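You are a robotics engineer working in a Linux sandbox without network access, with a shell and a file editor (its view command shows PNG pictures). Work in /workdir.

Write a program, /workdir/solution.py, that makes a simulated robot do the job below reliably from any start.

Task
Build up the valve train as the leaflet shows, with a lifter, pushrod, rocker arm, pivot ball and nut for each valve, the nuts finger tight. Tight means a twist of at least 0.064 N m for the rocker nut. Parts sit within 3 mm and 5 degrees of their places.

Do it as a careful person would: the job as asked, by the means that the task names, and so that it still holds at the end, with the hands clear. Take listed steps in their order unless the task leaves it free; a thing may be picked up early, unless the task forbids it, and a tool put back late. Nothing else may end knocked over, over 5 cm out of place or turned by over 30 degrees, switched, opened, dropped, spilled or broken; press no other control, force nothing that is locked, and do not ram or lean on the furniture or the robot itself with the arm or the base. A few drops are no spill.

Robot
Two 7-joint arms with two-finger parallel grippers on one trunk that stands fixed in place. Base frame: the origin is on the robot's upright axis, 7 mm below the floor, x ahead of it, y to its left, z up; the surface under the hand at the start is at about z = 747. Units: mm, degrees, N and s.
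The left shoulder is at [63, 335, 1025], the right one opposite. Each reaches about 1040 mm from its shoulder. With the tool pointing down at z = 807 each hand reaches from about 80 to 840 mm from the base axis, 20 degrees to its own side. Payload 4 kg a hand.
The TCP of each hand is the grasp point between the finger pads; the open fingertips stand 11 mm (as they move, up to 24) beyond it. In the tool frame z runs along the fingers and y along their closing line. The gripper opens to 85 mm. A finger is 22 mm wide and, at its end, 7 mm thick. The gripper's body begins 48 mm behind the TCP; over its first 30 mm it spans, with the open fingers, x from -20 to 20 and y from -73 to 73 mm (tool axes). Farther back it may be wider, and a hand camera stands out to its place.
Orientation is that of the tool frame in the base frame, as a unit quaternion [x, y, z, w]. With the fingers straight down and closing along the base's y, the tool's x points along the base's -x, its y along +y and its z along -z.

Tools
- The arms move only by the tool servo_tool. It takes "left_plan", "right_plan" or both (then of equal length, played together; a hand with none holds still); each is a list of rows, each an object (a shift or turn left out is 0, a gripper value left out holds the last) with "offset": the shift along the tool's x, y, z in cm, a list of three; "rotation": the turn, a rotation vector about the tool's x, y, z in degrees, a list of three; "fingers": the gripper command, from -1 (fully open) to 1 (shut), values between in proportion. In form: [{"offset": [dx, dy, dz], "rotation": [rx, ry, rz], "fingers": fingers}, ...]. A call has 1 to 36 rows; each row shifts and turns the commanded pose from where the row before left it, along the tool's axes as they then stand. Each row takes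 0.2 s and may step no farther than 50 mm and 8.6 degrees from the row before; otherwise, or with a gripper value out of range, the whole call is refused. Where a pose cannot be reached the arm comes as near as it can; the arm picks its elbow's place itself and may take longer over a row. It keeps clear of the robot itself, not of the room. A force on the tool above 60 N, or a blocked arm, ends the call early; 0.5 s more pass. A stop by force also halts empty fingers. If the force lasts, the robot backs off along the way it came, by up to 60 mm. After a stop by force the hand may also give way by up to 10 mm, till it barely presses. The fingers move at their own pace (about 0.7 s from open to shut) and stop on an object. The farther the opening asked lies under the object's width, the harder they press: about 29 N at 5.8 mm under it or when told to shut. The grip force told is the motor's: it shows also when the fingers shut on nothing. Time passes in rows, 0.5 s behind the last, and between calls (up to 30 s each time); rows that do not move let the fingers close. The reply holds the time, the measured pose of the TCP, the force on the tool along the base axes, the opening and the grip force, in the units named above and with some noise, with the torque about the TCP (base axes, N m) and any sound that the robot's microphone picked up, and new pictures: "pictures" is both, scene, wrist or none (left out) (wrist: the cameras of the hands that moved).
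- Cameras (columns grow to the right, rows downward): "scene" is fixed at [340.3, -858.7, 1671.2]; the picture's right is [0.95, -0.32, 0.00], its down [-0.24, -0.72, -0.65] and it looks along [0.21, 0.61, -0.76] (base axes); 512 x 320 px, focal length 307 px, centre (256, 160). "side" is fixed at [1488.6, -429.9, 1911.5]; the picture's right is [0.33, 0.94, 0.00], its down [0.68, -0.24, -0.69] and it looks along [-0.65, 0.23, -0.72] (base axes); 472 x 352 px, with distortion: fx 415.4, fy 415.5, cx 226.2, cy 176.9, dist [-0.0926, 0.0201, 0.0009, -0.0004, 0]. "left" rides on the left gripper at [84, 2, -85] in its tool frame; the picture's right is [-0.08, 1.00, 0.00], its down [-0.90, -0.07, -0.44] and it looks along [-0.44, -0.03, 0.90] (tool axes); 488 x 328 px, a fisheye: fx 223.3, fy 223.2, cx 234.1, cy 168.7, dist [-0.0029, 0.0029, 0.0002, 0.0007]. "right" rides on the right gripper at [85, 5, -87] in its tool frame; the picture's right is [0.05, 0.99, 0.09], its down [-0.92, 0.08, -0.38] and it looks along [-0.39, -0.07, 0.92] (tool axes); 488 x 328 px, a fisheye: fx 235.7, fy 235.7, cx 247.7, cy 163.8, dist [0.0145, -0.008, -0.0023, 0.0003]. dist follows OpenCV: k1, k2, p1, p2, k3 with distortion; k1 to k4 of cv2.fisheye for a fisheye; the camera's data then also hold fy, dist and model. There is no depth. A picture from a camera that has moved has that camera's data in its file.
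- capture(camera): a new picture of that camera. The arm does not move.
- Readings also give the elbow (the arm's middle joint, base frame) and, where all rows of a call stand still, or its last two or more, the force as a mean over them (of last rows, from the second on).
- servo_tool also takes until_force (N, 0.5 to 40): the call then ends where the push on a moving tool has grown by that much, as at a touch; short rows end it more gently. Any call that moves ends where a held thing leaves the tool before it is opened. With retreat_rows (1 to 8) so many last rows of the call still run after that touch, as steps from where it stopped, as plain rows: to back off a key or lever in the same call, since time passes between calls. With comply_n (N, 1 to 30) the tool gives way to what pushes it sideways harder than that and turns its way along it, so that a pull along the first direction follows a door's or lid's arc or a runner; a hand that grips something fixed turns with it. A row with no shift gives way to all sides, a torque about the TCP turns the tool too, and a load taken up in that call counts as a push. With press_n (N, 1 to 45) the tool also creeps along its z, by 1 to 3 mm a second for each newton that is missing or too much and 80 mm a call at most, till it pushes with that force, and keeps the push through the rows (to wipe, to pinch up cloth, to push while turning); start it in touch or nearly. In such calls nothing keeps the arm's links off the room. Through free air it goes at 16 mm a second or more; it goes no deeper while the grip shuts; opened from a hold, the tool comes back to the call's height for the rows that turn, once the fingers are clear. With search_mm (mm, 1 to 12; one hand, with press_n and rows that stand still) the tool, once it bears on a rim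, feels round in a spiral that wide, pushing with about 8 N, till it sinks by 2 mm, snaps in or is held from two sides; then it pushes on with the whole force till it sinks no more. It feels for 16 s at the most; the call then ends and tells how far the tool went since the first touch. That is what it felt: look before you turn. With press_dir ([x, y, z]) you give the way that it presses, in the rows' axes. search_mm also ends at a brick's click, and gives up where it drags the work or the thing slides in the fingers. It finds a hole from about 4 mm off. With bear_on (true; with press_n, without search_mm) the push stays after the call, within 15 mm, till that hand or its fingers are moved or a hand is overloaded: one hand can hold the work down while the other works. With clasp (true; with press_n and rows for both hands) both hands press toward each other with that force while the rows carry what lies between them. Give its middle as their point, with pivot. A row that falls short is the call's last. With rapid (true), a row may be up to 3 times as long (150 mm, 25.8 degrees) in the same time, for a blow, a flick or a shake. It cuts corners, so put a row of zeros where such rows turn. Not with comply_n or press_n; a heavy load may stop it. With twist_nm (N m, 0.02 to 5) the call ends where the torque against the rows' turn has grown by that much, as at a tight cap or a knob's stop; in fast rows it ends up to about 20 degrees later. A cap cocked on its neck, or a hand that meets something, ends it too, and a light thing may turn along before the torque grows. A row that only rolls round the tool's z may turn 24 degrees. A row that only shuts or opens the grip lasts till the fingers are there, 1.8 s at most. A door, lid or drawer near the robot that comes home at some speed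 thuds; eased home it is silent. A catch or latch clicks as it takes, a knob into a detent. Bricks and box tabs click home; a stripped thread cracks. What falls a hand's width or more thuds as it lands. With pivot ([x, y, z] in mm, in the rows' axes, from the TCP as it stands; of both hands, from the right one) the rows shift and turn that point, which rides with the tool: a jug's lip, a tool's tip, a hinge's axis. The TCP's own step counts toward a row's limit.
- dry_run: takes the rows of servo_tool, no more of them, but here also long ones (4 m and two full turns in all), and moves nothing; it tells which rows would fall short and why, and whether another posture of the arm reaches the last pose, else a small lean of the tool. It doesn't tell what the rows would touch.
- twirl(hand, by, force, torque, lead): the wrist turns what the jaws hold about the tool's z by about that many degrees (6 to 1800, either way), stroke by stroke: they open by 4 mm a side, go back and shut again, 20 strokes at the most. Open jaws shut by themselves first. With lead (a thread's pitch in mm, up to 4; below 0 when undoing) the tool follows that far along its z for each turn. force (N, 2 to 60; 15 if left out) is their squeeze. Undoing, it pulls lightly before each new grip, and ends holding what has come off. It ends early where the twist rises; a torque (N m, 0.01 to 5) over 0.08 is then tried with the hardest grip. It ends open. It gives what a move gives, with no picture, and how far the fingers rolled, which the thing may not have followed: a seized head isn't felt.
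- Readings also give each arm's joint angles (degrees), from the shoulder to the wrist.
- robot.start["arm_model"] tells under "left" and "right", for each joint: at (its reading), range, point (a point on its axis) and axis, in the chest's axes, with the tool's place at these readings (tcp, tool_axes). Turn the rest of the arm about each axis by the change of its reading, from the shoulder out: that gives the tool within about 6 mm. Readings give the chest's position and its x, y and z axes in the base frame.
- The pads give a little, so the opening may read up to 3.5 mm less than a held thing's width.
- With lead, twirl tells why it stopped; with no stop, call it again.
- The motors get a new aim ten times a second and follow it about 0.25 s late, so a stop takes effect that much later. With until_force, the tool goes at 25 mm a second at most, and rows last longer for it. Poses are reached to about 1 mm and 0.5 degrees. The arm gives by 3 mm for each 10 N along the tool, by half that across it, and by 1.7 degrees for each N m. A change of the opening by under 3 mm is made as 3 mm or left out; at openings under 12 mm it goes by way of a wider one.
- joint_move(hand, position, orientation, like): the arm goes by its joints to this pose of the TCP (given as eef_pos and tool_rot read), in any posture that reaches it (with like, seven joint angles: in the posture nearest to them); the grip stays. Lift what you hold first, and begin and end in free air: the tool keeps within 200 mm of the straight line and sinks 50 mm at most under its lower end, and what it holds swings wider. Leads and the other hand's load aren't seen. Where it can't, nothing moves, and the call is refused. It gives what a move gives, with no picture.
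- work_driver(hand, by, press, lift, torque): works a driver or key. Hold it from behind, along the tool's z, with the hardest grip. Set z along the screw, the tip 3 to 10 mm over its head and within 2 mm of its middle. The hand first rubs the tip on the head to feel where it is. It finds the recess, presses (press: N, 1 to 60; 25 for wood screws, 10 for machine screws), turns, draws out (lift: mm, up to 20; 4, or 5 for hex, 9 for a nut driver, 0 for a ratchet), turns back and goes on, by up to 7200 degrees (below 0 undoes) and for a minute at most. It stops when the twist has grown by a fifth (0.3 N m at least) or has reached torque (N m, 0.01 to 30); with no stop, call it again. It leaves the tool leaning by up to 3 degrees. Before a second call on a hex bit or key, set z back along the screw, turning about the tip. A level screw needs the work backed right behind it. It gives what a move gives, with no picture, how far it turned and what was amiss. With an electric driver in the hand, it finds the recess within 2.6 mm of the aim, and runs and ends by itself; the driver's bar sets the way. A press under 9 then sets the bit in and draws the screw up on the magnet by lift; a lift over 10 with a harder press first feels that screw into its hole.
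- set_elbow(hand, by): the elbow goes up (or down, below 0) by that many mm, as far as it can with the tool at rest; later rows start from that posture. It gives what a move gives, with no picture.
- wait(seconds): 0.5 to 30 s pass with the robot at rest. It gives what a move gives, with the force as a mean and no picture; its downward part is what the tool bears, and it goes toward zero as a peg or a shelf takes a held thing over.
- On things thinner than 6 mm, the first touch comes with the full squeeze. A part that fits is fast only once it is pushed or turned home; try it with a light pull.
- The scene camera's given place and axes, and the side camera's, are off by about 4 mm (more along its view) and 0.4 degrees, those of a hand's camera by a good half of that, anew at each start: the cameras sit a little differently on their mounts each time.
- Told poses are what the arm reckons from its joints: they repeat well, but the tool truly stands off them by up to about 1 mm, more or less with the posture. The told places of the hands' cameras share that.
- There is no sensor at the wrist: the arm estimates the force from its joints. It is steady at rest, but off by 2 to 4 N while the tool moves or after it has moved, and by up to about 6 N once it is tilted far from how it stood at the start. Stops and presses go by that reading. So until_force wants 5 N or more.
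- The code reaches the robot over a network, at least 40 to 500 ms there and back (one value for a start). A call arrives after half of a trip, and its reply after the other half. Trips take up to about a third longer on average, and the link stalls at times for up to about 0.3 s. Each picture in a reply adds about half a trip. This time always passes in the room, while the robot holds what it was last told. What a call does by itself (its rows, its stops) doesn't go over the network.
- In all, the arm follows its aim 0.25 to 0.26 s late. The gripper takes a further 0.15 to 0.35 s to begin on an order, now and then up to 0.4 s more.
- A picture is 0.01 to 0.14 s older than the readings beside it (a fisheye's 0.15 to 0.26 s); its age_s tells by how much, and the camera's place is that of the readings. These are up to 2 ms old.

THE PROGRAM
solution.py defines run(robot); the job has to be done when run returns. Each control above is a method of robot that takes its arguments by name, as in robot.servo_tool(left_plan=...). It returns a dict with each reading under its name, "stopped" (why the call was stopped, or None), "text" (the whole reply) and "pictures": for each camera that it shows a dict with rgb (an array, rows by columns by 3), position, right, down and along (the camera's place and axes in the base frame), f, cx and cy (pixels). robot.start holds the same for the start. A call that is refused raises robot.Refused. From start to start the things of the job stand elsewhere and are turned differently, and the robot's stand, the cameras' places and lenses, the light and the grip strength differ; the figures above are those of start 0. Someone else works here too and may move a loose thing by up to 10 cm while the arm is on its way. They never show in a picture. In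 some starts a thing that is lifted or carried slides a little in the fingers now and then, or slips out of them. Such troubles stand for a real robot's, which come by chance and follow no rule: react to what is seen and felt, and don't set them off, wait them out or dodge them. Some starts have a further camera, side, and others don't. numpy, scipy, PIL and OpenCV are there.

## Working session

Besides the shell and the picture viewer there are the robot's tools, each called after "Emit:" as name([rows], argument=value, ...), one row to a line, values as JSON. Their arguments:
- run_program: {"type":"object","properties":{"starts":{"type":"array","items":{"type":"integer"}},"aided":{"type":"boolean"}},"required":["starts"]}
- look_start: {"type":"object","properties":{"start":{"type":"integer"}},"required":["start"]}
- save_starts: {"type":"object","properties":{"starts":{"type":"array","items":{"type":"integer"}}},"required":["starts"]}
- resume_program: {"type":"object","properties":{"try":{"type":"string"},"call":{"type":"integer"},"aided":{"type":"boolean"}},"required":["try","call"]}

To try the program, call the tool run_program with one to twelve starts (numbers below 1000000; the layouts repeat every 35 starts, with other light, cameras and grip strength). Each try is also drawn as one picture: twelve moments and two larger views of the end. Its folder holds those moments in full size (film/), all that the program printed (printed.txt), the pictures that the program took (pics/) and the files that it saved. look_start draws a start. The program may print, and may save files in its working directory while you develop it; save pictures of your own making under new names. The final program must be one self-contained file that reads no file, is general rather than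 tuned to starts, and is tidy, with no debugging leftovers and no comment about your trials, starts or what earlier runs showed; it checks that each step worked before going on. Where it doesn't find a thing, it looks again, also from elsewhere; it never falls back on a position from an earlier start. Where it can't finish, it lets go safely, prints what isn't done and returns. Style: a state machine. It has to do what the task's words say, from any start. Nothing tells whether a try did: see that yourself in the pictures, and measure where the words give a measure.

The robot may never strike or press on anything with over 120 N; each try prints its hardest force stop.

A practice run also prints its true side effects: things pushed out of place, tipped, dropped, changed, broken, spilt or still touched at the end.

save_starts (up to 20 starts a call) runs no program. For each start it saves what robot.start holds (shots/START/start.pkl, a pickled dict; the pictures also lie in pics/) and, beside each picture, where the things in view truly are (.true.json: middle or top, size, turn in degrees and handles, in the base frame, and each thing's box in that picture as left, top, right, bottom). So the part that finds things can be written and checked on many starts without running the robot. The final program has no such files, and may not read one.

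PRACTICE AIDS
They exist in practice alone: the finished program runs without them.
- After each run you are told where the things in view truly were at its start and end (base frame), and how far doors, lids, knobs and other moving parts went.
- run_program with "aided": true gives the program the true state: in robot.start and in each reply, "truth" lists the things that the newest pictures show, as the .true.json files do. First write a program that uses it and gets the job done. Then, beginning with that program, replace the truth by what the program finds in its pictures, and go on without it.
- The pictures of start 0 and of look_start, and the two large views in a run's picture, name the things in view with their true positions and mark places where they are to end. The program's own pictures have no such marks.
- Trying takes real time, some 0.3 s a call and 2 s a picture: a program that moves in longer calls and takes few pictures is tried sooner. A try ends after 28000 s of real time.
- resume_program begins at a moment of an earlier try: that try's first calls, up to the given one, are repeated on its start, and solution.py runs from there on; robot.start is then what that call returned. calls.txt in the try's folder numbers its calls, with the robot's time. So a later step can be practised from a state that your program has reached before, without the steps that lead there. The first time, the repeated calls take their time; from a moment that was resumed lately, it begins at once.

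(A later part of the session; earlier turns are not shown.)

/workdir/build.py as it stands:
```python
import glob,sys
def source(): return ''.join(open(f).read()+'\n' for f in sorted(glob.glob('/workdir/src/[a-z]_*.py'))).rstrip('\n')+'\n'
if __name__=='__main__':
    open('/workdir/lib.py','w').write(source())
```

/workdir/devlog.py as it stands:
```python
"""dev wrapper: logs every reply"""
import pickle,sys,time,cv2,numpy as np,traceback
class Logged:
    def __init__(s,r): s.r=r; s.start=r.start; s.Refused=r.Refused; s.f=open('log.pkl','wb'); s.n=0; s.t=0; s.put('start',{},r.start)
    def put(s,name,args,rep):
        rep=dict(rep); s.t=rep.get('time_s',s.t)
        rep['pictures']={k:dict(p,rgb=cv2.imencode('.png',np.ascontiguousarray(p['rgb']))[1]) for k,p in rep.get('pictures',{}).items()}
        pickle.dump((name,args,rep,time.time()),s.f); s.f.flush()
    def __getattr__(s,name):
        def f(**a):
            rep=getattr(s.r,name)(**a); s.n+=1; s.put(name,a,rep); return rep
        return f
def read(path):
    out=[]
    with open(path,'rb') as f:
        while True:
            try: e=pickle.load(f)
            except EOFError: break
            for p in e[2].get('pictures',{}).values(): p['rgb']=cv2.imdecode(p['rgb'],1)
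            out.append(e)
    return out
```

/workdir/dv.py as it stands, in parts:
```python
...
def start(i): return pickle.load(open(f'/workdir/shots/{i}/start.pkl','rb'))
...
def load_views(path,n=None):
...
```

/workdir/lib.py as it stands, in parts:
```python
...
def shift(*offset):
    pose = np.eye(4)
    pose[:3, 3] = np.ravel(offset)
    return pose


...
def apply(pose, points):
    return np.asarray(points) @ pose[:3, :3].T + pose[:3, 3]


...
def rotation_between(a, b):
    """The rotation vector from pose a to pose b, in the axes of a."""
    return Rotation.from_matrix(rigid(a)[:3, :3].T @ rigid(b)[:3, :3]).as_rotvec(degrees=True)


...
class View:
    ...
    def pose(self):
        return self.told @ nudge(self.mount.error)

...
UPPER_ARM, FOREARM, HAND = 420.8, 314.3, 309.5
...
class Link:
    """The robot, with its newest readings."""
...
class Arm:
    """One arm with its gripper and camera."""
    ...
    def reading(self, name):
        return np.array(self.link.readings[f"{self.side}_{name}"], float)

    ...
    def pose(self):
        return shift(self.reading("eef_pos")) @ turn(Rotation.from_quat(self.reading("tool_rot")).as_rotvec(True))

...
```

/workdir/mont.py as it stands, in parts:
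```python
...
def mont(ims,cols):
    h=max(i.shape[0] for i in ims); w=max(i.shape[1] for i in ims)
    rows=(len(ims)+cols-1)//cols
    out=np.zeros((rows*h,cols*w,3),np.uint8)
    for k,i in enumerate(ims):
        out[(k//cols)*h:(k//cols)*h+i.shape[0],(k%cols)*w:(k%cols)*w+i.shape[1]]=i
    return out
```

Emit:
run_program(starts=[3,12,17,4,5,9,10,11])

```text
start 3: the program ran to its end; ended at 119 s after 50 calls; force stops 0; side effects: none; picture: runs/014_start3/film.png
truly, at the start (base frame, mm): hydraulic lifter middle [372.0, 99.0, 765.0], turned -160.0 degrees; pushrod middle [448.0, 205.0, 807.0], turned -73.0 degrees; pressed rocker arm middle [707.0, -284.0, 740.0], turned 84.0 degrees; pivot ball middle [332.0, -218.0, 737.0], turned -116.0 degrees; hydraulic lifter middle [467.0, -26.0, 763.0], turned -175.0 degrees; pushrod middle [462.0, 160.0, 807.0], turned -73.0 degrees; pressed rocker arm middle [381.0, -276.0, 740.0], turned -22.0 degrees; pivot ball middle [362.0, -156.0, 737.0], turned -58.0 degrees; hydraulic lifter middle [376.0, -39.0, 755.0], turned -36.0 degrees; pushrod middle [476.0, 115.0, 807.0], turned -73.0 degrees; pressed rocker arm middle [420.0, -169.0, 743.0], turned 13.0 degrees; pivot ball middle [477.0, -524.0, 746.0], turned -147.0 degrees; hydraulic lifter middle [675.0, -49.0, 755.0], turned 39.0 degrees; pushrod middle [489.0, 71.0, 807.0], turned -73.0 degrees; pressed rocker arm middle [333.0, -447.0, 746.0], turned 108.0 degrees; rocker nut middle [609.0, -563.0, 739.0], turned 124.0 degrees
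truly, at the end (base frame, mm): hydraulic lifter middle [372.0, 99.0, 765.0], turned -160.0 degrees; pushrod middle [448.0, 205.0, 807.0], turned -73.0 degrees; pressed rocker arm middle [707.0, -284.0, 740.0], turned 84.0 degrees; pivot ball middle [332.0, -218.0, 737.0], turned -116.0 degrees; hydraulic lifter middle [467.0, -26.0, 763.0], turned -175.0 degrees; pushrod middle [462.0, 160.0, 807.0], turned -73.0 degrees; pressed rocker arm middle [381.0, -276.0, 740.0], turned -22.0 degrees; pivot ball middle [362.0, -156.0, 737.0], turned -58.0 degrees; hydraulic lifter middle [376.0, -39.0, 755.0], turned -36.0 degrees; pushrod middle [476.0, 115.0, 807.0], turned -73.0 degrees; pressed rocker arm middle [420.0, -169.0, 743.0], turned 13.0 degrees; pivot ball middle [477.0, -524.0, 746.0], turned -147.0 degrees; hydraulic lifter middle [675.0, -49.0, 755.0], turned 39.0 degrees; pushrod middle [489.0, 71.0, 807.0], turned -73.0 degrees; pressed rocker arm middle [333.0, -447.0, 746.0], turned 108.0 degrees; pivot ball middle [647.0, -194.0, 737.0], turned 116.0 degrees

start 12: the program ran to its end; ended at 104 s after 39 calls; force stops 0; side effects: none; picture: runs/014_start12/film.png
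truly, at the start (base frame, mm): hydraulic lifter middle [589.0, -219.0, 775.0], turned 10.0 degrees; pushrod middle [562.0, -26.0, 822.0], turned -100.0 degrees; pressed rocker arm middle [681.0, -428.0, 751.0], turned 177.0 degrees; pivot ball middle [391.0, -243.0, 748.0], turned -35.0 degrees; hydraulic lifter middle [480.0, 58.0, 767.0], turned -151.0 degrees; pushrod middle [553.0, -75.0, 822.0], turned -100.0 degrees; pressed rocker arm middle [712.0, -761.0, 751.0], turned -134.0 degrees; pivot ball middle [503.0, -584.0, 758.0], turned -162.0 degrees; hydraulic lifter middle [356.0, -126.0, 767.0], turned -56.0 degrees; pushrod middle [545.0, -124.0, 822.0], turned -100.0 degrees; pressed rocker arm middle [619.0, -599.0, 761.0], turned 96.0 degrees; pivot ball middle [419.0, -729.0, 758.0], turned -134.0 degrees; hydraulic lifter middle [630.0, -129.0, 767.0], turned 66.0 degrees; pushrod middle [536.0, -174.0, 822.0], turned -100.0 degrees; pressed rocker arm middle [384.0, -606.0, 752.0], turned 128.0 degrees; pivot ball middle [430.0, -631.0, 758.0], turned 55.0 degrees
truly, at the end (base frame, mm): hydraulic lifter middle [589.0, -219.0, 775.0], turned 10.0 degrees; pushrod middle [562.0, -26.0, 822.0], turned -100.0 degrees; pressed rocker arm middle [681.0, -428.0, 751.0], turned 177.0 degrees; pivot ball middle [391.0, -243.0, 748.0], turned -35.0 degrees; hydraulic lifter middle [480.0, 58.0, 767.0], turned -151.0 degrees; pushrod middle [553.0, -75.0, 822.0], turned -100.0 degrees; pressed rocker arm middle [712.0, -761.0, 751.0], turned -134.0 degrees; pivot ball middle [503.0, -584.0, 758.0], turned -162.0 degrees; hydraulic lifter middle [356.0, -126.0, 767.0], turned -56.0 degrees; pushrod middle [545.0, -124.0, 822.0], turned -100.0 degrees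; pressed rocker arm middle [619.0, -599.0, 761.0], turned 96.0 degrees; pivot ball middle [419.0, -729.0, 758.0], turned -134.0 degrees; hydraulic lifter middle [630.0, -129.0, 767.0], turned 66.0 degrees; pushrod middle [536.0, -174.0, 822.0], turned -100.0 degrees; pressed rocker arm middle [384.0, -606.0, 752.0], turned 128.0 degrees; pivot ball middle [430.0, -631.0, 758.0], turned 55.0 degrees

start 17: the program ran to its end; ended at 24 s after 11 calls; force stops 0; side effects: none; picture: runs/014_start17/film.png
truly, at the start (base frame, mm): hydraulic lifter middle [316.0, 3.0, 761.0], turned 59.0 degrees; pushrod middle [445.0, 296.0, 819.0], turned -91.0 degrees; pressed rocker arm middle [495.0, -194.0, 752.0], turned 88.0 degrees; pivot ball middle [320.0, -53.0, 740.0], turned -141.0 degrees; hydraulic lifter middle [472.0, 281.0, 771.0], turned -126.0 degrees; pushrod middle [444.0, 243.0, 819.0], turned -91.0 degrees; pressed rocker arm middle [278.0, -232.0, 743.0], turned -168.0 degrees; pivot ball middle [476.0, -400.0, 750.0], turned -29.0 degrees; hydraulic lifter middle [519.0, 231.0, 761.0], turned 173.0 degrees; pushrod middle [443.0, 189.0, 819.0], turned -91.0 degrees; pressed rocker arm middle [290.0, -123.0, 743.0], turned -40.0 degrees; pivot ball middle [623.0, -85.0, 740.0], turned -38.0 degrees; hydraulic lifter middle [327.0, 311.0, 771.0], turned -159.0 degrees; pushrod middle [441.0, 136.0, 819.0], turned -91.0 degrees; pressed rocker arm middle [473.0, -510.0, 743.0], turned 141.0 degrees; pivot ball middle [318.0, -368.0, 743.0], turned 135.0 degrees
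truly, at the end (base frame, mm): hydraulic lifter middle [316.0, 3.0, 761.0], turned 59.0 degrees; pushrod middle [445.0, 296.0, 819.0], turned -91.0 degrees; pressed rocker arm middle [495.0, -194.0, 752.0], turned 88.0 degrees; pivot ball middle [320.0, -53.0, 740.0], turned -141.0 degrees; hydraulic lifter middle [472.0, 281.0, 771.0], turned -126.0 degrees; pushrod middle [444.0, 243.0, 819.0], turned -91.0 degrees; pressed rocker arm middle [278.0, -232.0, 743.0], turned -168.0 degrees; pivot ball middle [476.0, -400.0, 750.0], turned -29.0 degrees; hydraulic lifter middle [519.0, 231.0, 761.0], turned 173.0 degrees; pushrod middle [443.0, 189.0, 819.0], turned -91.0 degrees; pressed rocker arm middle [290.0, -123.0, 743.0], turned -40.0 degrees; pivot ball middle [623.0, -85.0, 740.0], turned -38.0 degrees; hydraulic lifter middle [327.0, 311.0, 771.0], turned -159.0 degrees; pushrod middle [441.0, 136.0, 819.0], turned -91.0 degrees; pressed rocker arm middle [473.0, -510.0, 743.0], turned 141.0 degrees; pivot ball middle [318.0, -368.0, 743.0], turned 135.0 degrees

start 4: the program ran to its end; ended at 139 s after 52 calls; force stops 0; side effects: none; picture: runs/014_start4/film.png
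truly, at the start (base frame, mm): hydraulic lifter middle [568.0, 161.0, 773.0], turned 117.0 degrees; pushrod middle [477.0, 324.0, 829.0], turned -95.0 degrees; pressed rocker arm middle [644.0, -316.0, 756.0], turned -38.0 degrees; pivot ball middle [355.0, -267.0, 763.0], turned -15.0 degrees; hydraulic lifter middle [517.0, 231.0, 773.0], turned -21.0 degrees; pushrod middle [473.0, 273.0, 829.0], turned -95.0 degrees; pressed rocker arm middle [362.0, -409.0, 767.0], turned -59.0 degrees; pivot ball middle [590.0, -143.0, 753.0], turned 34.0 degrees; hydraulic lifter middle [281.0, -84.0, 773.0], turned -22.0 degrees; pushrod middle [469.0, 221.0, 829.0], turned -95.0 degrees; pressed rocker arm middle [462.0, -507.0, 756.0], turned 98.0 degrees; pivot ball middle [326.0, -146.0, 753.0], turned 7.0 degrees; hydraulic lifter middle [248.0, 122.0, 773.0], turned 11.0 degrees; pushrod middle [464.0, 170.0, 829.0], turned -95.0 degrees; pressed rocker arm middle [280.0, -318.0, 756.0], turned -101.0 degrees; pivot ball middle [569.0, -403.0, 763.0], turned -3.0 degrees
truly, at the end (base frame, mm): hydraulic lifter middle [568.0, 161.0, 773.0], turned 117.0 degrees; pushrod middle [477.0, 324.0, 829.0], turned -95.0 degrees; pressed rocker arm middle [644.0, -316.0, 756.0], turned -38.0 degrees; pivot ball middle [355.0, -267.0, 763.0], turned -15.0 degrees; hydraulic lifter middle [517.0, 231.0, 773.0], turned -21.0 degrees; pushrod middle [473.0, 273.0, 829.0], turned -95.0 degrees; pressed rocker arm middle [362.0, -409.0, 767.0], turned -59.0 degrees; pivot ball middle [590.0, -143.0, 753.0], turned 34.0 degrees; hydraulic lifter middle [281.0, -84.0, 773.0], turned -22.0 degrees; pushrod middle [469.0, 221.0, 829.0], turned -95.0 degrees; pressed rocker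 arm middle [462.0, -507.0, 756.0], turned 98.0 degrees; pivot ball middle [326.0, -146.0, 753.0], turned 7.0 degrees; hydraulic lifter middle [248.0, 122.0, 773.0], turned 11.0 degrees; pushrod middle [464.0, 170.0, 829.0], turned -95.0 degrees; pressed rocker arm middle [280.0, -318.0, 756.0], turned -101.0 degrees; pivot ball middle [569.0, -403.0, 763.0], turned -3.0 degrees

start 5: the program ran to its end; ended at 100 s after 46 calls; force stops 0; side effects: none; picture: runs/014_start5/film.png
truly, at the start (base frame, mm): hydraulic lifter middle [586.0, 396.0, 757.0], turned 63.0 degrees; pushrod middle [547.0, 300.0, 815.0], turned -82.0 degrees; pressed rocker arm middle [498.0, -403.0, 750.0], turned -61.0 degrees; pivot ball middle [680.0, -410.0, 736.0], turned 164.0 degrees; hydraulic lifter middle [669.0, 205.0, 757.0], turned 31.0 degrees; pushrod middle [554.0, 247.0, 815.0], turned -82.0 degrees; pressed rocker arm middle [571.0, -415.0, 750.0], turned 167.0 degrees; pivot ball middle [492.0, -214.0, 745.0], turned 179.0 degrees; hydraulic lifter middle [397.0, -24.0, 757.0], turned 29.0 degrees; pushrod middle [562.0, 194.0, 815.0], turned -82.0 degrees; pressed rocker arm middle [549.0, -574.0, 740.0], turned -136.0 degrees; pivot ball middle [399.0, -306.0, 747.0], turned -175.0 degrees; hydraulic lifter middle [398.0, 125.0, 757.0], turned -14.0 degrees; pushrod middle [570.0, 141.0, 815.0], turned -82.0 degrees; pressed rocker arm middle [414.0, -131.0, 740.0], turned -1.0 degrees; pivot ball middle [382.0, -358.0, 747.0], turned 128.0 degrees
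truly, at the end (base frame, mm): hydraulic lifter middle [586.0, 396.0, 757.0], turned 63.0 degrees; pushrod middle [547.0, 300.0, 815.0], turned -82.0 degrees; pressed rocker arm middle [498.0, -403.0, 750.0], turned -61.0 degrees; pivot ball middle [680.0, -410.0, 736.0], turned 164.0 degrees; hydraulic lifter middle [669.0, 205.0, 757.0], turned 31.0 degrees; pushrod middle [554.0, 247.0, 815.0], turned -82.0 degrees; pressed rocker arm middle [571.0, -415.0, 750.0], turned 167.0 degrees; pivot ball middle [492.0, -214.0, 745.0], turned 179.0 degrees; hydraulic lifter middle [397.0, -24.0, 757.0], turned 29.0 degrees; pushrod middle [562.0, 194.0, 815.0], turned -82.0 degrees; pressed rocker arm middle [549.0, -574.0, 740.0], turned -136.0 degrees; pivot ball middle [399.0, -306.0, 747.0], turned -175.0 degrees; hydraulic lifter middle [398.0, 125.0, 757.0], turned -14.0 degrees; pushrod middle [570.0, 141.0, 815.0], turned -82.0 degrees; pressed rocker arm middle [414.0, -131.0, 740.0], turned -1.0 degrees; pivot ball middle [382.0, -358.0, 747.0], turned 128.0 degrees

start 9: the program ran to its end; ended at 136 s after 54 calls; force stops 0; side effects: none; picture: runs/014_start9/film.png
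truly, at the start (base frame, mm): hydraulic lifter middle [544.0, 417.0, 768.0], turned -90.0 degrees; pushrod middle [467.0, 357.0, 826.0], turned -90.0 degrees; pressed rocker arm middle [339.0, -133.0, 752.0], turned -48.0 degrees; pivot ball middle [461.0, -126.0, 757.0], turned 135.0 degrees; hydraulic lifter middle [362.0, 209.0, 779.0], turned -81.0 degrees; pushrod middle [467.0, 305.0, 826.0], turned -90.0 degrees; pressed rocker arm middle [344.0, 56.0, 755.0], turned 23.0 degrees; pivot ball middle [627.0, -219.0, 748.0], turned 33.0 degrees; hydraulic lifter middle [260.0, 254.0, 768.0], turned -92.0 degrees; pushrod middle [467.0, 253.0, 826.0], turned -90.0 degrees; pressed rocker arm middle [527.0, -141.0, 760.0], turned -82.0 degrees; pivot ball middle [327.0, -63.0, 748.0], turned 18.0 degrees; hydraulic lifter middle [553.0, 300.0, 768.0], turned -113.0 degrees; pushrod middle [466.0, 201.0, 826.0], turned -90.0 degrees; pressed rocker arm middle [383.0, -223.0, 762.0], turned -109.0 degrees; pivot ball middle [240.0, -144.0, 748.0], turned 83.0 degrees
truly, at the end (base frame, mm): hydraulic lifter middle [544.0, 417.0, 768.0], turned -90.0 degrees; pushrod middle [467.0, 357.0, 826.0], turned -90.0 degrees; pressed rocker arm middle [339.0, -133.0, 752.0], turned -48.0 degrees; pivot ball middle [461.0, -126.0, 757.0], turned 135.0 degrees; hydraulic lifter middle [362.0, 209.0, 779.0], turned -81.0 degrees; pushrod middle [467.0, 305.0, 826.0], turned -90.0 degrees; pressed rocker arm middle [344.0, 56.0, 755.0], turned 23.0 degrees; pivot ball middle [627.0, -219.0, 748.0], turned 33.0 degrees; hydraulic lifter middle [260.0, 254.0, 768.0], turned -92.0 degrees; pushrod middle [467.0, 253.0, 826.0], turned -90.0 degrees; pressed rocker arm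 middle [527.0, -141.0, 760.0], turned -82.0 degrees; pivot ball middle [327.0, -63.0, 748.0], turned 18.0 degrees; hydraulic lifter middle [553.0, 300.0, 768.0], turned -113.0 degrees; pushrod middle [466.0, 201.0, 826.0], turned -90.0 degrees; pressed rocker arm middle [383.0, -223.0, 762.0], turned -109.0 degrees; pivot ball middle [240.0, -144.0, 748.0], turned 83.0 degrees

start 10: the program ran to its end; ended at 96 s after 44 calls; force stops 0; side effects: none; picture: runs/014_start10/film.png
truly, at the start (base frame, mm): hydraulic lifter middle [502.0, 454.0, 756.0], turned 89.0 degrees; pushrod middle [550.0, 333.0, 807.0], turned -74.0 degrees; pressed rocker arm middle [411.0, -421.0, 740.0], turned 104.0 degrees; pivot ball middle [742.0, -240.0, 737.0], turned 14.0 degrees; hydraulic lifter middle [674.0, 148.0, 756.0], turned -113.0 degrees; pushrod middle [563.0, 288.0, 807.0], turned -74.0 degrees; pressed rocker arm middle [424.0, -21.0, 740.0], turned 70.0 degrees; pivot ball middle [536.0, -444.0, 737.0], turned -129.0 degrees; hydraulic lifter middle [657.0, 377.0, 756.0], turned 140.0 degrees; pushrod middle [576.0, 243.0, 807.0], turned -74.0 degrees; pressed rocker arm middle [651.0, -464.0, 740.0], turned 151.0 degrees; hydraulic lifter middle [681.0, 260.0, 756.0], turned 122.0 degrees; pushrod middle [589.0, 198.0, 807.0], turned -74.0 degrees; pressed rocker arm middle [674.0, -307.0, 750.0], turned -108.0 degrees; pivot ball middle [608.0, -351.0, 747.0], turned -4.0 degrees; rocker nut middle [483.0, -433.0, 740.0], turned -128.0 degrees
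truly, at the end (base frame, mm): hydraulic lifter middle [502.0, 454.0, 756.0], turned 89.0 degrees; pushrod middle [550.0, 333.0, 807.0], turned -74.0 degrees; pressed rocker arm middle [411.0, -421.0, 740.0], turned 104.0 degrees; pivot ball middle [742.0, -240.0, 737.0], turned 14.0 degrees; hydraulic lifter middle [674.0, 148.0, 756.0], turned -113.0 degrees; pushrod middle [563.0, 288.0, 807.0], turned -74.0 degrees; pressed rocker arm middle [424.0, -21.0, 740.0], turned 70.0 degrees; pivot ball middle [536.0, -444.0, 737.0], turned -129.0 degrees; hydraulic lifter middle [657.0, 377.0, 756.0], turned 140.0 degrees; pushrod middle [576.0, 243.0, 807.0], turned -74.0 degrees; pressed rocker arm middle [651.0, -464.0, 740.0], turned 151.0 degrees; pivot ball middle [633.0, -174.0, 747.0], turned 74.0 degrees; hydraulic lifter middle [681.0, 260.0, 756.0], turned 122.0 degrees; pushrod middle [589.0, 198.0, 807.0], turned -74.0 degrees; pressed rocker arm middle [674.0, -307.0, 750.0], turned -108.0 degrees; pivot ball middle [608.0, -351.0, 747.0], turned -4.0 degrees

start 11: the program ran to its end; ended at 127 s after 56 calls; force stops 0; side effects: none; picture: runs/014_start11/film.png
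truly, at the start (base frame, mm): hydraulic lifter middle [339.0, 330.0, 769.0], turned -140.0 degrees; pushrod middle [509.0, 363.0, 827.0], turned -95.0 degrees; pressed rocker arm middle [632.0, -293.0, 752.0], turned -29.0 degrees; pivot ball middle [556.0, -276.0, 759.0], turned -94.0 degrees; hydraulic lifter middle [557.0, 255.0, 769.0], turned 65.0 degrees; pushrod middle [505.0, 311.0, 827.0], turned -95.0 degrees; pressed rocker arm middle [374.0, 23.0, 757.0], turned 172.0 degrees; pivot ball middle [338.0, -311.0, 759.0], turned 73.0 degrees; hydraulic lifter middle [435.0, 131.0, 778.0], turned -160.0 degrees; pushrod middle [500.0, 258.0, 827.0], turned -95.0 degrees; pressed rocker arm middle [363.0, -130.0, 756.0], turned 49.0 degrees; pivot ball middle [458.0, -177.0, 752.0], turned -9.0 degrees; hydraulic lifter middle [559.0, 213.0, 769.0], turned -176.0 degrees; pushrod middle [496.0, 206.0, 827.0], turned -95.0 degrees; pressed rocker arm middle [287.0, -230.0, 752.0], turned -19.0 degrees; pivot ball middle [393.0, -221.0, 759.0], turned -7.0 degrees
truly, at the end (base frame, mm): hydraulic lifter middle [339.0, 330.0, 769.0], turned -140.0 degrees; pushrod middle [509.0, 363.0, 827.0], turned -95.0 degrees; pressed rocker arm middle [632.0, -293.0, 752.0], turned -29.0 degrees; pivot ball middle [556.0, -276.0, 759.0], turned -94.0 degrees; hydraulic lifter middle [557.0, 255.0, 769.0], turned 65.0 degrees; pushrod middle [505.0, 311.0, 827.0], turned -95.0 degrees; pressed rocker arm middle [374.0, 23.0, 757.0], turned 172.0 degrees; pivot ball middle [338.0, -311.0, 759.0], turned 73.0 degrees; hydraulic lifter middle [435.0, 131.0, 778.0], turned -160.0 degrees; pushrod middle [500.0, 258.0, 827.0], turned -95.0 degrees; pressed rocker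 arm middle [363.0, -130.0, 756.0], turned 49.0 degrees; pivot ball middle [458.0, -177.0, 752.0], turned -9.0 degrees; hydraulic lifter middle [559.0, 213.0, 769.0], turned -176.0 degrees; pushrod middle [496.0, 206.0, 827.0], turned -95.0 degrees; pressed rocker arm middle [287.0, -230.0, 752.0], turned -19.0 degrees; pivot ball middle [393.0, -221.0, 759.0], turned -7.0 degrees
```

View /workdir/start0/pics/000_scene.png

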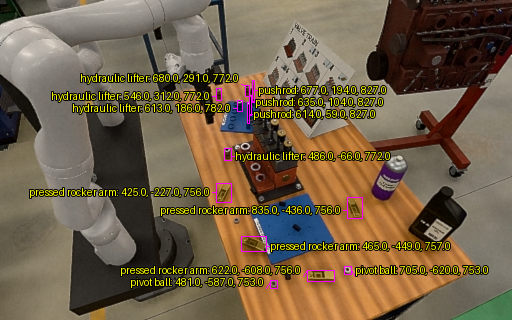

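```bash
cd /workdir && for s in 17; do cat runs/014_start$s/out.txt; cat runs/014_start$s/calls.txt | cut -c1-200; done; for s in 3 12 4 9; do echo $s; head -8 runs/014_start$s/out.txt | cut -c1-190; grep -c False runs/014_start$s/out.txt; grep -c joint_move runs/014_start$s/calls.txt; done
```

```text
1799074445.9047024 [485. -45. 740.] 2.1411082233844394
1 4.8 left centre [ 374.4  267.5 1163.1] [-32.1   2.9 -45.3  83.    2.   94.9  36.3] [-0.  94.8 38. ] [ -4.4 -16.2   0.6]
2 7.6 left relax [ 374.5  267.2 1162.8] [ -4.3   1.4 -15.7  83.7   0.3  94.8  38.2] [-0.  94.8 38.3] [-1.2 -7.2  0.6]
3 10.2 right centre [ 451.4  -87.8 1066.7] [ 67.4  27.4  59.1  78.5 -23.5  86.9  28.6] [ 0.3 82.4 -7.1] [  43.  -102.1   22.3]
4 11.9 right relax [ 451.4  -87.8 1066.8] [ 53.   22.   32.9  78.  -12.   83.4  18.3] [ 0.1 82.3 -7.4] [ 24.4 -47.    4.6]
5 15.7 left park [ 235.4  710.3 1139.8] [-45.6  14.9  27.8  73.2  -6.8  93.5   6.9] [ 0.1 93.  -0.2] [-29.   11.    1.5]
7 18.9 right (-170, 0, array([-170.9,    0.1,  410.3])) [ 264.5  -37.6 1051.5] [ 88.2  -0.3  21.8 108.3  15.2  63.5 -70.3] [-15.1  63.5  70.6] [-5.   1.7 -0.5]
9 21.6 right (-170, 210, array([-170.8, -209.7,  410.8])) [ 264.4 -248.1 1052.1] [ 85.9 -31.6  26.8 125.6  27.1  74.1 -64.4] [-5.6 64.  28.2] [-139.6  135.8   24.2]
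11 24.3 right (-170, 420, array([-171.4, -419.3,  409.7])) [ 263.8 -457.7 1051.2] [ 77.1 -61.2  33.7 121.8  41.   98.3 -41.8] [ 14.9  67.9 -57.2] [  0.7 448.8 199. ]
11 24.3 right (110, 420, False) [ 263.8 -457.7 1051.2] [ 77.1 -61.2  33.7 121.8  41.   98.3 -41.8] [ 14.9  67.9 -57.2] [  0.7 448.8 199. ]
11 24.3 right (110, 210, False) [ 263.8 -457.7 1051.2] [ 77.1 -61.2  33.7 121.8  41.   98.3 -41.8] [ 14.9  67.9 -57.2] [  0.7 448.8 199. ]
11 24.3 right (110, 0, False) [ 263.8 -457.7 1051.2] [ 77.1 -61.2  33.7 121.8  41.   98.3 -41.8] [ 14.9  67.9 -57.2] [  0.7 448.8 199. ]
11 24.3 right ('e1', False) [ 263.8 -457.7 1051.2] [ 77.1 -61.2  33.7 121.8  41.   98.3 -41.8] [ 14.9  67.9 -57.2] [  0.7 448.8 199. ]
11 24.3 right ('e2', False) [ 263.8 -457.7 1051.2] [ 77.1 -61.2  33.7 121.8  41.   98.3 -41.8] [ 14.9  67.9 -57.2] [  0.7 448.8 199. ]
Traceback (most recent call last):
  File "solution.py", line 8, in run
    try: go(robot)
         ~~^^^^^^^
  File "solution.py", line 28, in go
    park(arm)
    ~~~~^^^^^
  File "solution.py", line 16, in park
    bench.travel(arm,frame(p,bearing(65*s-90),-Z),hand_balls(OPEN)); rep(arm,'park')
    ~~~~~~~~~~~~^^^^^^^^^^^^^^^^^^^^^^^^^^^^^^^^^^^^^^^^^^^^^^^^^^^
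  File "/workdir/lib.py", line 725, in travel
    self.go(arm, goal, hand, without, gap)
    ~~~~~~~^^^^^^^^^^^^^^^^^^^^^^^^^^^^^^^
  File "/workdir/lib.py", line 709, in go
    raise Trouble("no free way for the hand")
lib.Trouble: no free way for the hand
1 4.8 s servo_tool
2 7.6 s joint_move
3 10.2 s servo_tool
4 11.9 s set_elbow
5 15.7 s servo_tool
6 17.9 s servo_tool
7 18.9 s servo_tool
8 20.7 s servo_tool
9 21.6 s servo_tool
10 23.4 s servo_tool
11 24.3 s servo_tool
3
1799074412.4060526 [ 530. -155.  740.] 2.1218419056154767
1 5.2 left centre [ 447.1  106.4 1132.4] [ 59.6  21.7  48.   69.5 -16.3  95.4  21. ] [-0.4 93.4  6.4] [28.8 67.9  9.6]
2 6.5 left relax [ 447.3  106.6 1132.6] [ 53.4  20.   37.1  69.3 -12.2  94.5  17.6] [-0.3 93.3  6.7] [22.3 48.   4.9]
3 9.4 right centre [ 413.2 -354.3 1146.4] [121.8  -7.3 120.8  84.    6.4  92.1  30.9] [ -0.2  92.  -35.2] [ 0.9 30.4  0.7]
4 15.9 right relax [ 413.2 -353.9 1146.6] [-3.6  5.3  0.3 82.5  0.2 92.1 35.4] [ -0.3  92.  -35.1] [ 0.7  5.6 -0.3]
6 21.8 left park [ 235.9  710.8 1142.2] [-36.8  15.9  41.1  73.3 -10.7  94.1  10.7] [-0.2 93.1  0. ] [-47.9  17.3   4.6]
9 29.1 right (-170, 0, array([-171.5,   -3.6,  407.1])) [ 307.6 -148.2 1054.6] [ 44.8  -6.1  -2.1 112.3  11.8  65.7 -48.5] [-12.1  65.7  49.2] [-2.8  1.7  0.2]
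11 33.5 right (-170, 210, array([-170.3, -213.5,  406.4])) [ 286.7 -357.8 1054.4] [ 37.7 -26.2  24.5 123.4  16.7  68.4 -16.2] [ 0.1 64.9 -9.8] [-10.4 135.8  13.4]
0
4
12
1799074444.2144918 [ 545. -365.  740.] 2.123672782997673
1 5.5 left centre [ 542.7   -1.9 1067.4] [ 45.8  41.7  31.2  44.4 -20.4  97.8  14.9] [-0.1 96.   4.7] [23.4 43.3  7.5]
1 5.5 left relax [ 542.7   -1.9 1067.4] [ 45.8  41.7  31.2  44.4 -20.4  97.8  14.9] [-0.1 96.   4.7] [23.4 43.3  7.5]
2 8.8 right centre [ 408.2 -427.2 1090. ] [-47.5   9.5 -38.1  90.1   6.2  82.3 -19.4] [-0.3 82.  13.2] [ 9.1 39.9  2.8]
2 8.8 right relax [ 408.2 -427.2 1090. ] [-47.5   9.5 -38.1  90.1   6.2  82.3 -19.4] [-0.3 82.  13.2] [ 9.1 39.9  2.8]
4 16.0 left park [ 239.6  710.2 1138.6] [-35.5  16.6  42.5  73.4 -11.1  94.1  11.4] [ 0.  93.   0.1] [-51.6  18.1   4.9]
6 19.2 right (-170, 0, array([-172.6,    0.9,  412.7])) [ 326.5 -366.3 1042.2] [-43.8 -20.8 -19.5 125.4 -17.4  56.3  32.1] [  3.9  53.3 -13.6] [-23.6 -73.5   4.9]
8 23.9 right (-170, 210, array([-170.9, -207.7,  413. ])) [ 327.3 -576.  1043. ] [-48.3  -0.9   8.  111.8 -18.8  58.   65.3] [ 18.9  58.  -65.3] [ 5.2  3.2 -0.5]
1
0
4
1799074448.2531981 [470. -55. 750.] 2.1697339037324497
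1 5.3 left centre [ 433.5  153.7 1107.7] [ 70.9  21.4  68.6  80.9 -19.9  91.   30.4] [-0.1 87.   9.4] [ 28.7 104.6  19.7]
2 7.4 left relax [ 433.8  153.7 1107.9] [ 55.1  15.3  41.2  80.4 -10.1  88.   20.2] [ 0.  87.   9.6] [17.9 47.7  3.7]
3 10.9 right centre [ 351.3 -134.6 1184.4] [54.   5.4 23.4 75.8 -2.2 99.4  2.8] [-0.  99.5  0.1] [ 6.  -6.8  0.5]
3 10.9 right relax [ 351.3 -134.6 1184.4] [54.   5.4 23.4 75.8 -2.2 99.4  2.8] [-0.  99.5  0.1] [ 6.  -6.8  0.5]
8 25.1 left park [ 237.1  707.9 1153.4] [-45.2  14.6  27.9  71.   -6.7  95.7   6.6] [ 0.2 95.2 -0.2] [-29.   11.    1.6]
10 28.9 right (-170, 0, array([-169. ,   -0.1,  407.5])) [ 247.9  -63.1 1052.2] [ 53.8  -4.3 -14.1 112.3  16.   62.7 -71.1] [-17.6  63.3  73.4] [ 3.8 -1.   0.2]
12 32.6 right (-170, 210, array([-168.6, -211.7,  407.5])) [ 258.4 -274.3 1053. ] [ 48.3 -30.   12.6 127.3  15.2  66.5 -37.8] [-3.1 63.6 18. ] [-51.8  92.2   5.5]
0
3
9
1799074417.6452155 [465.  20. 740.] 1.9155974969067706
1 5.4 left centre [ 387.3  456.7 1114.1] [-78.9  16.2 -75.1  87.4  15.6  88.1 -19.9] [-0.1 85.9 -2.6] [ 21.2 -98.5  13. ]
3 10.7 left relax [ 387.1  456.5 1114.3] [-22.8   4.9  -1.7  88.7   0.2  86.1  -3. ] [ 0.1 86.1 -3. ] [ 2.3 -6.3  0.3]
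4 13.6 right centre [ 376.2  -15.2 1137. ] [ 76.2  22.1  51.3  68.9 -17.3  96.5  15.5] [ 0.2 94.   0.1] [ 48.1 -63.1  11.3]
5 15.2 right relax [ 376.3  -15.3 1137.1] [ 67.7  19.7  36.2  68.6 -11.7  95.1  10.7] [ 0.1 94.  -0.1] [ 33.1 -38.6   4. ]
6 18.1 left park [ 238.   709.9 1138.7] [-50.   14.8  21.4  73.   -5.5  93.4   5.5] [-0.1 93.2  0.1] [-20.8   8.8   0.9]
11 27.7 right (-170, 0, array([-167.4,   -0.6,  410.7])) [ 241.6   12.8 1051.8] [ 72.9   8.2  -0.8  98.6  15.7  70.1 -72.6] [-15.6  70.2  72.7] [-6.2  2.1  0.4]
13 31.0 right (-170, 210, array([-170.6, -210.4,  409. ])) [ 239.2 -197.  1049.9] [ 65.8 -19.6   7.3 123.   17.1  69.7 -57.7] [-14.   68.4  52.9] [-26.6  17.2   1.3]
0
5
```

```bash
cd /workdir && grep -h -i -A1 "refus" runs/*/out.txt | cut -c1-400 | sort | uniq -c | head; cat > t11.py <<'E'
from dv import *
s=start(0); m=s['arm_model']['right']
for k,v in m.items(): print(k,np.array(v))
print(s['arm_model']['left']['axis'])
L,M,V=load_views('runs/014_start4')
cv2.imwrite('v/a.png',mont([v.rgb[...,::-1].astype(np.uint8) for v in V[2:18]],4))
E
python t11.py; cat mont.py
```

```text
      1 --
      2 Refused: it found no way there; nothing moved
at [-22.39  17.24 -59.47  81.81  14.82  89.23 143.88]
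range [[-175.  175.]
 [-126.  126.]
 [-175.  175.]
 [   2.  145.]
 [-175.  175.]
 [-117.  117.]
 [-175.  175.]]
point [[  60.  -330.  -128.4]
 [  58.  -335.     0. ]
 [ 113.2 -364.6  200.9]
 [ 167.2 -383.4  403.5]
 [ 332.  -255.5  402.4]
 [ 417.4 -193.   401.1]
 [ 417.4 -192.9  233.6]]
axis [[ 0.    0.    1.  ]
 [ 0.38  0.92  0.  ]
 [-0.27  0.11 -0.96]
 [-0.57  0.78  0.26]
 [-0.81 -0.59  0.01]
 [-0.59  0.81 -0.  ]
 [-0.    0.    1.  ]]
slides [False False False False False False False]
tcp [ 417.5 -192.9   91.6]
tool_axes [[-1.  0. -0.]
 [ 0.  1. -0.]
 [ 0. -0. -1.]]
[[0.0, 0.0, -1.0], [0.5209, 0.8536, 0.0], [0.0566, -0.0345, 0.9978], [0.5288, 0.8487, -0.0006], [0.8331, -0.5189, 0.1916], [0.5286, 0.8489, 0.0005], [-0.0013, 0.0014, -1.0]]
import sys,cv2,numpy as np
def mont(ims,cols):
    h=max(i.shape[0] for i in ims); w=max(i.shape[1] for i in ims)
    rows=(len(ims)+cols-1)//cols
    out=np.zeros((rows*h,cols*w,3),np.uint8)
    for k,i in enumerate(ims):
        out[(k//cols)*h:(k//cols)*h+i.shape[0],(k%cols)*w:(k%cols)*w+i.shape[1]]=i
    return out
```

View /workdir/v/a.png

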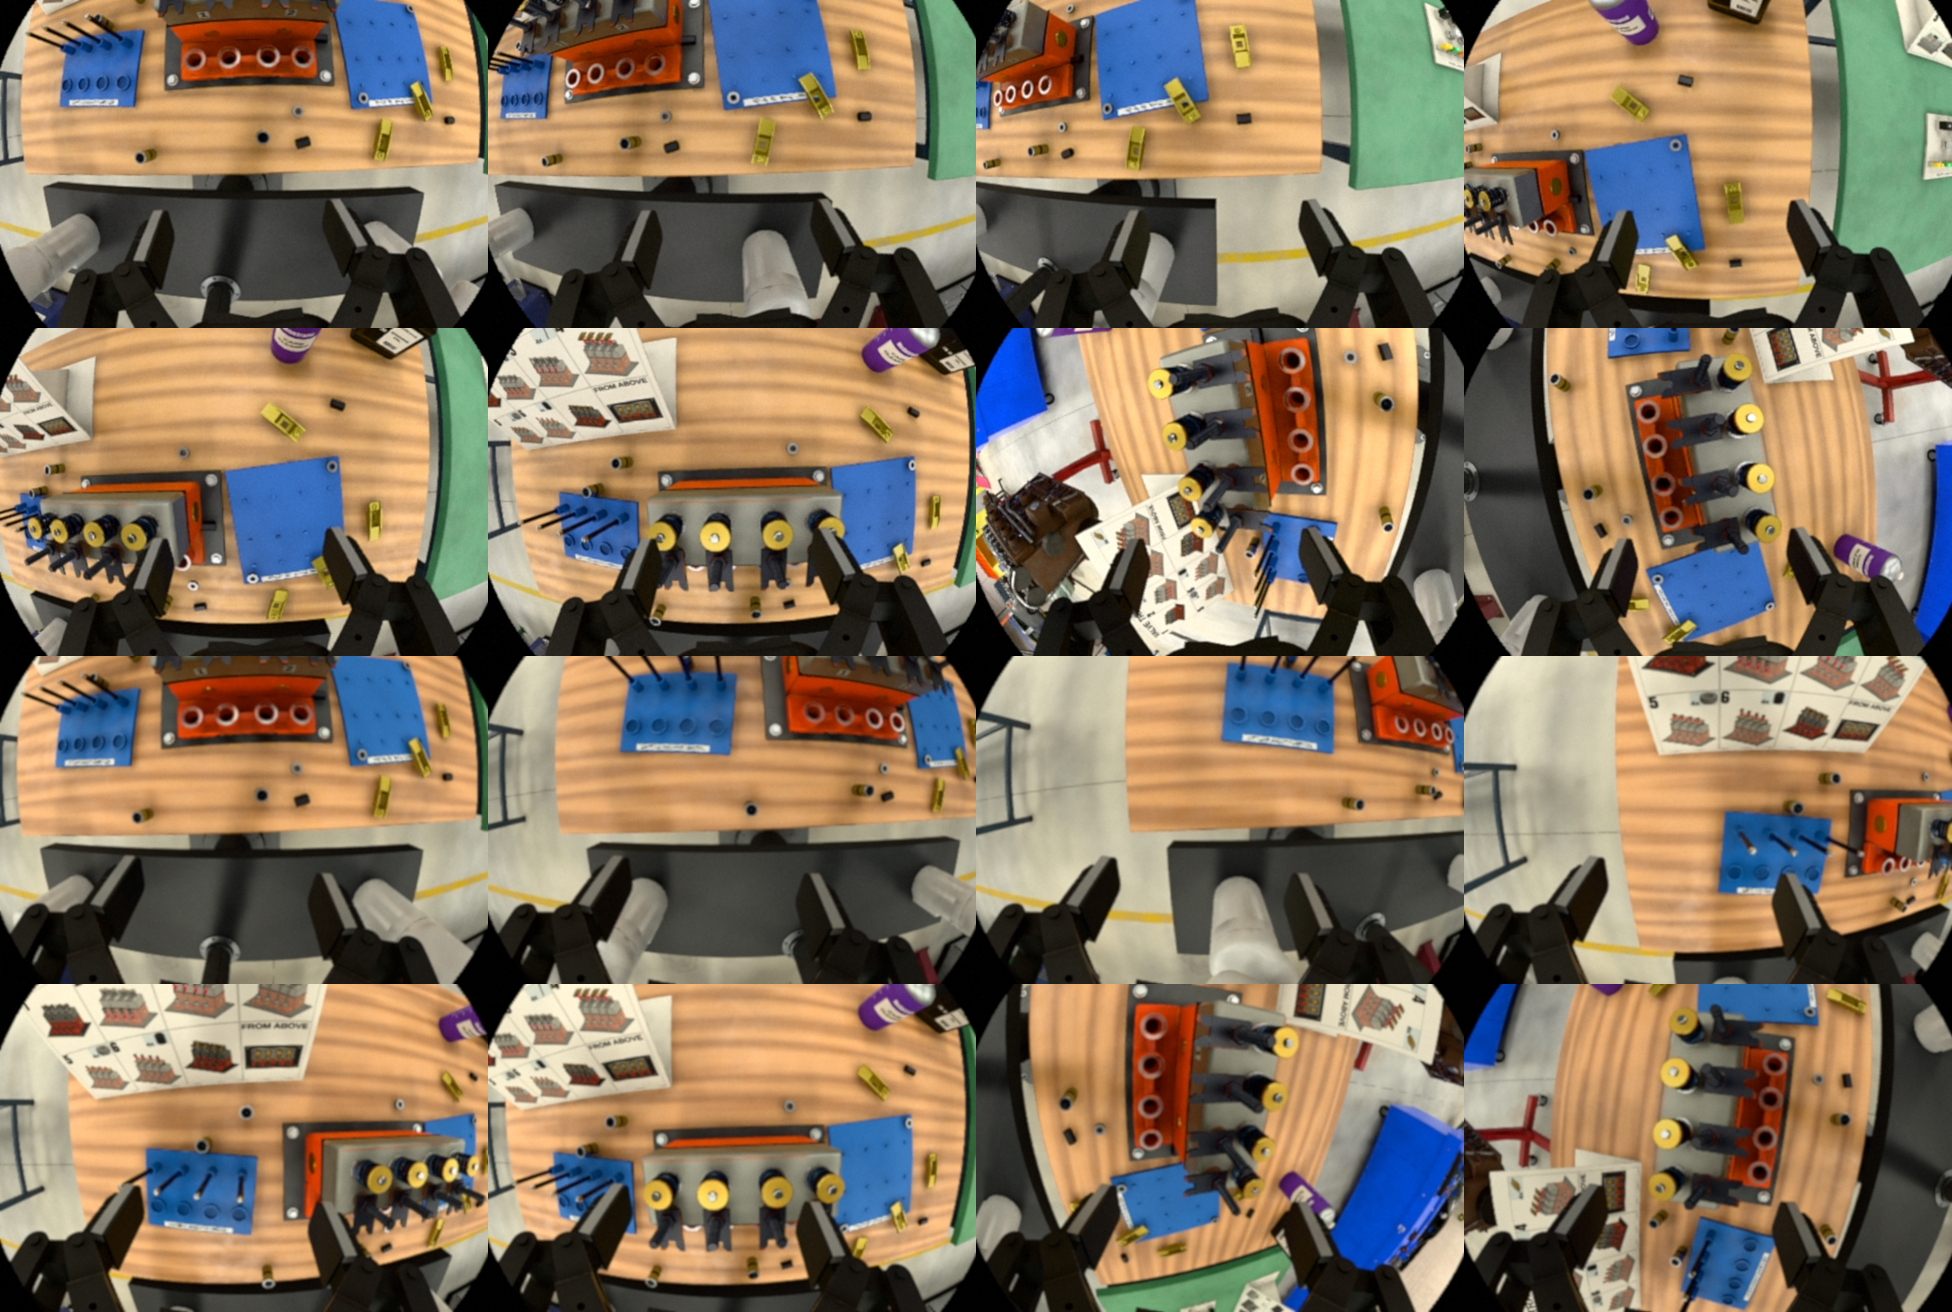

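```bash
cd /workdir && cat > t11.py <<'E'
from dv import *
L=devlog.read('runs/014_start4/log.pkl')
class R: start=L[0][2]
link=Link(R); 
for side in('left','right'):
    a=Arm(link,side); print(side,a.roll_sign,a.shoulder)
    for name,arg,r,_ in L[::6]:
        if side+'_eef_pos' not in r: continue
        link.readings.update(r)
        q=a.reading('joint angles'); s=a.roll_sign
        p=q*[-s,1,s,1,s,1,s]
        for sg in ([1,1,1,1,1,1,1],[1,1,-1,1,-1,1,-1],[1,1,-1,1,1,1,-1],[1,1,1,1,1,1,-1]):
            w=p*sg
            R1=Rotation.from_euler('ZYZ',w[:3],degrees=True); R2=R1*Rotation.from_euler('Y',w[3],degrees=True); R3=R2*Rotation.from_euler('ZYZ',w[4:],degrees=True)
            T=shift(a.shoulder+R1.apply(UPPER_ARM*Z)+R2.apply(FOREARM*Z)+R3.apply(HAND*Z)); T[:3,:3]=R3.as_matrix()
            print((T[:3,3]-a.pose[:3,3]).round(),rotation_between(T,a.pose).round(),end=' | ')
        print(q)
    link.readings.update(R.start)
E
python t11.py
```

```text
left 1.0 [  60.1  329.9 1024.7]
[ 8. -1. -2.] [   0.    0. -180.] | [  5. 360.  -2.] [   0.    0. -179.] | [-56. 446.  17.] [ 18.  25. 177.] | [ 8. -1. -2.] [ -0.   0. 110.] | [ -0.4  17.  -36.   78.2  10.   87.9 145.1]
[-7. -5. -0.] [   0.   -0. -180.] | [ 153. -388.   -0.] [-0.  1. 95.] | [ 157. -375.   -0.] [ 2. -2. 95.] | [-7. -5. -0.] [ -0.   0. 178.] | [-22.7  -1.7  41.6  98.7   1.3  82.4  -0.9]
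[-4. -4.  2.] [  -0.   -0. -180.] | [ 196. -202.    2.] [  0.   1. 141.] | [ 218. -270.   10.] [ -8.  16. 138.] | [-4. -4.  2.] [   0.   -0. -167.] | [-45.3  14.7  27.9  70.9  -6.7  95.7   6.7]
[-3. -4.  2.] [  0.   0. 180.] | [ 196. -202.    2.] [  0.   1. 140.] | [ 218. -270.   10.] [ -8.  16. 138.] | [-3. -4.  2.] [   0.   -0. -167.] | [-45.2  14.7  27.9  70.9  -6.7  95.7   6.7]
[-4. -4.  2.] [  -0.   -0. -180.] | [ 196. -202.    2.] [  0.   1. 141.] | [ 218. -270.   10.] [ -8.  16. 138.] | [-4. -4.  2.] [   0.   -0. -167.] | [-45.3  14.7  27.9  70.9  -6.7  95.7   6.7]
[24.  2. -0.] [  0.  -0. 180.] | [-451.   92.   -0.] [ -0.  30. -10.] | [-338.   -9.   -1.] [ 15.   5. -13.] | [24.  2. -0.] [-0. -0. 47.] | [ -79.3   -0.8 -149.    96.9   14.5   77.6  -66.2]
[-2.  3. -3.] [  0.  -0. 180.] | [-163. -207.   -3.] [ -0.  22. 118.] | [-22. -99.  34.] [ 11. -17. 112.] | [-2.  3. -3.] [  0.  -0. 147.] | [ 37.4 -38.6  19.  126.5  17.6  76.1 -16.7]
[ 2.  0. -0.] [  0.   0. 180.] | [14. 41. -0.] [  0.  12. 161.] | [ 27. 128.   3.] [ -3. -10. 152.] | [ 2.  0. -0.] [  0.   0. 138.] | [ 16.2  14.1  -8.1  89.5   9.3  62.4 -20.9]
[ 4. -2. -1.] [  0.   0. 180.] | [127. 306.  -1.] [ -0.  19. -51.] | [128. 337.   2.] [  3.  25. -54.] | [ 4. -2. -1.] [ -0.  -0. -91.] | [ 21.9  14.4 -21.7  90.3   3.5  55.7  44.5]
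right -1.0 [  60.1 -330.1 1024.7]
[ 1. -1. -0.] [  -0.   -0. -180.] | [ 14. -22.  -0.] [   0.    0. -117.] | [ 15. -23.  -0.] [  -0.    1. -117.] | [ 1. -1. -0.] [   0.   -0. -112.] | [ 31.7   5.6  -2.3  75.2   0.2  99.2 146.1]
[-3. -5.  0.] [ -0.   0. 180.] | [-197.  138.    0.] [   0.   -0. -140.] | [-219.  143.    1.] [   2.    5. -140.] | [-3. -5.  0.] [ -0.   0. 174.] | [53.8  5.4 23.3 75.8 -2.1 99.4  3. ]
[-1. -3. -1.] [ -0.   0. 180.] | [-168.  147.   -1.] [  0.  24. -91.] | [-41.  71.  15.] [ -6.  -7. -80.] | [-1. -3. -1.] [   0.   -0. -104.] | [ 48.3 -30.   12.6 127.3  15.2  66.5 -37.8]
[-1. -2.  0.] [ -0.   0. 180.] | [-26.  95.   0.] [   0.    4. -158.] | [-36. 120.   1.] [   1.   11. -161.] | [-1. -2.  0.] [   0.   -0. -175.] | [14.2 11.9  7.8 94.6 -3.  55.9 -2.5]
[-2. -2.  0.] [  0.  -0. 180.] | [-3.  0.  0.] [-0. 21. 74.] | [-98. 109.   3.] [-6. -7. 56.] | [-2. -2.  0.] [-0. -0. 38.] | [ 31.1   5.7   9.9 102.  -16.2  56.9  70.8]
[-5.  6.  3.] [  0.   0. 180.] | [233. 349.   3.] [  -0.   -0. -120.] | [215. 473.  28.] [  19.   21. -115.] | [-5.  6.  3.] [  0.   0. 156.] | [-34.9  16.8  44.6  71.7 -12.   96.   11.9]
[-6.  7.  3.] [  -0.   -0. -180.] | [233. 349.   3.] [   0.   -1. -120.] | [214. 473.  29.] [  19.   21. -115.] | [-6.  7.  3.] [  0.   0. 156.] | [-34.9  16.8  44.6  71.7 -12.   96.1  12. ]
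[-6.  6.  3.] [  0.   0. 180.] | [233. 349.   3.] [  -0.   -0. -120.] | [215. 473.  29.] [  19.   21. -115.] | [-6.  6.  3.] [  0.   0. 156.] | [-34.9  16.8  44.6  71.7 -12.   96.   11.9]
[-6.  7.  2.] [  0.   0. 180.] | [233. 349.   2.] [   0.   -1. -120.] | [215. 473.  28.] [  19.   21. -115.] | [-6.  7.  2.] [  0.   0. 156.] | [-34.9  16.8  44.6  71.7 -12.   96.1  11.9]
```

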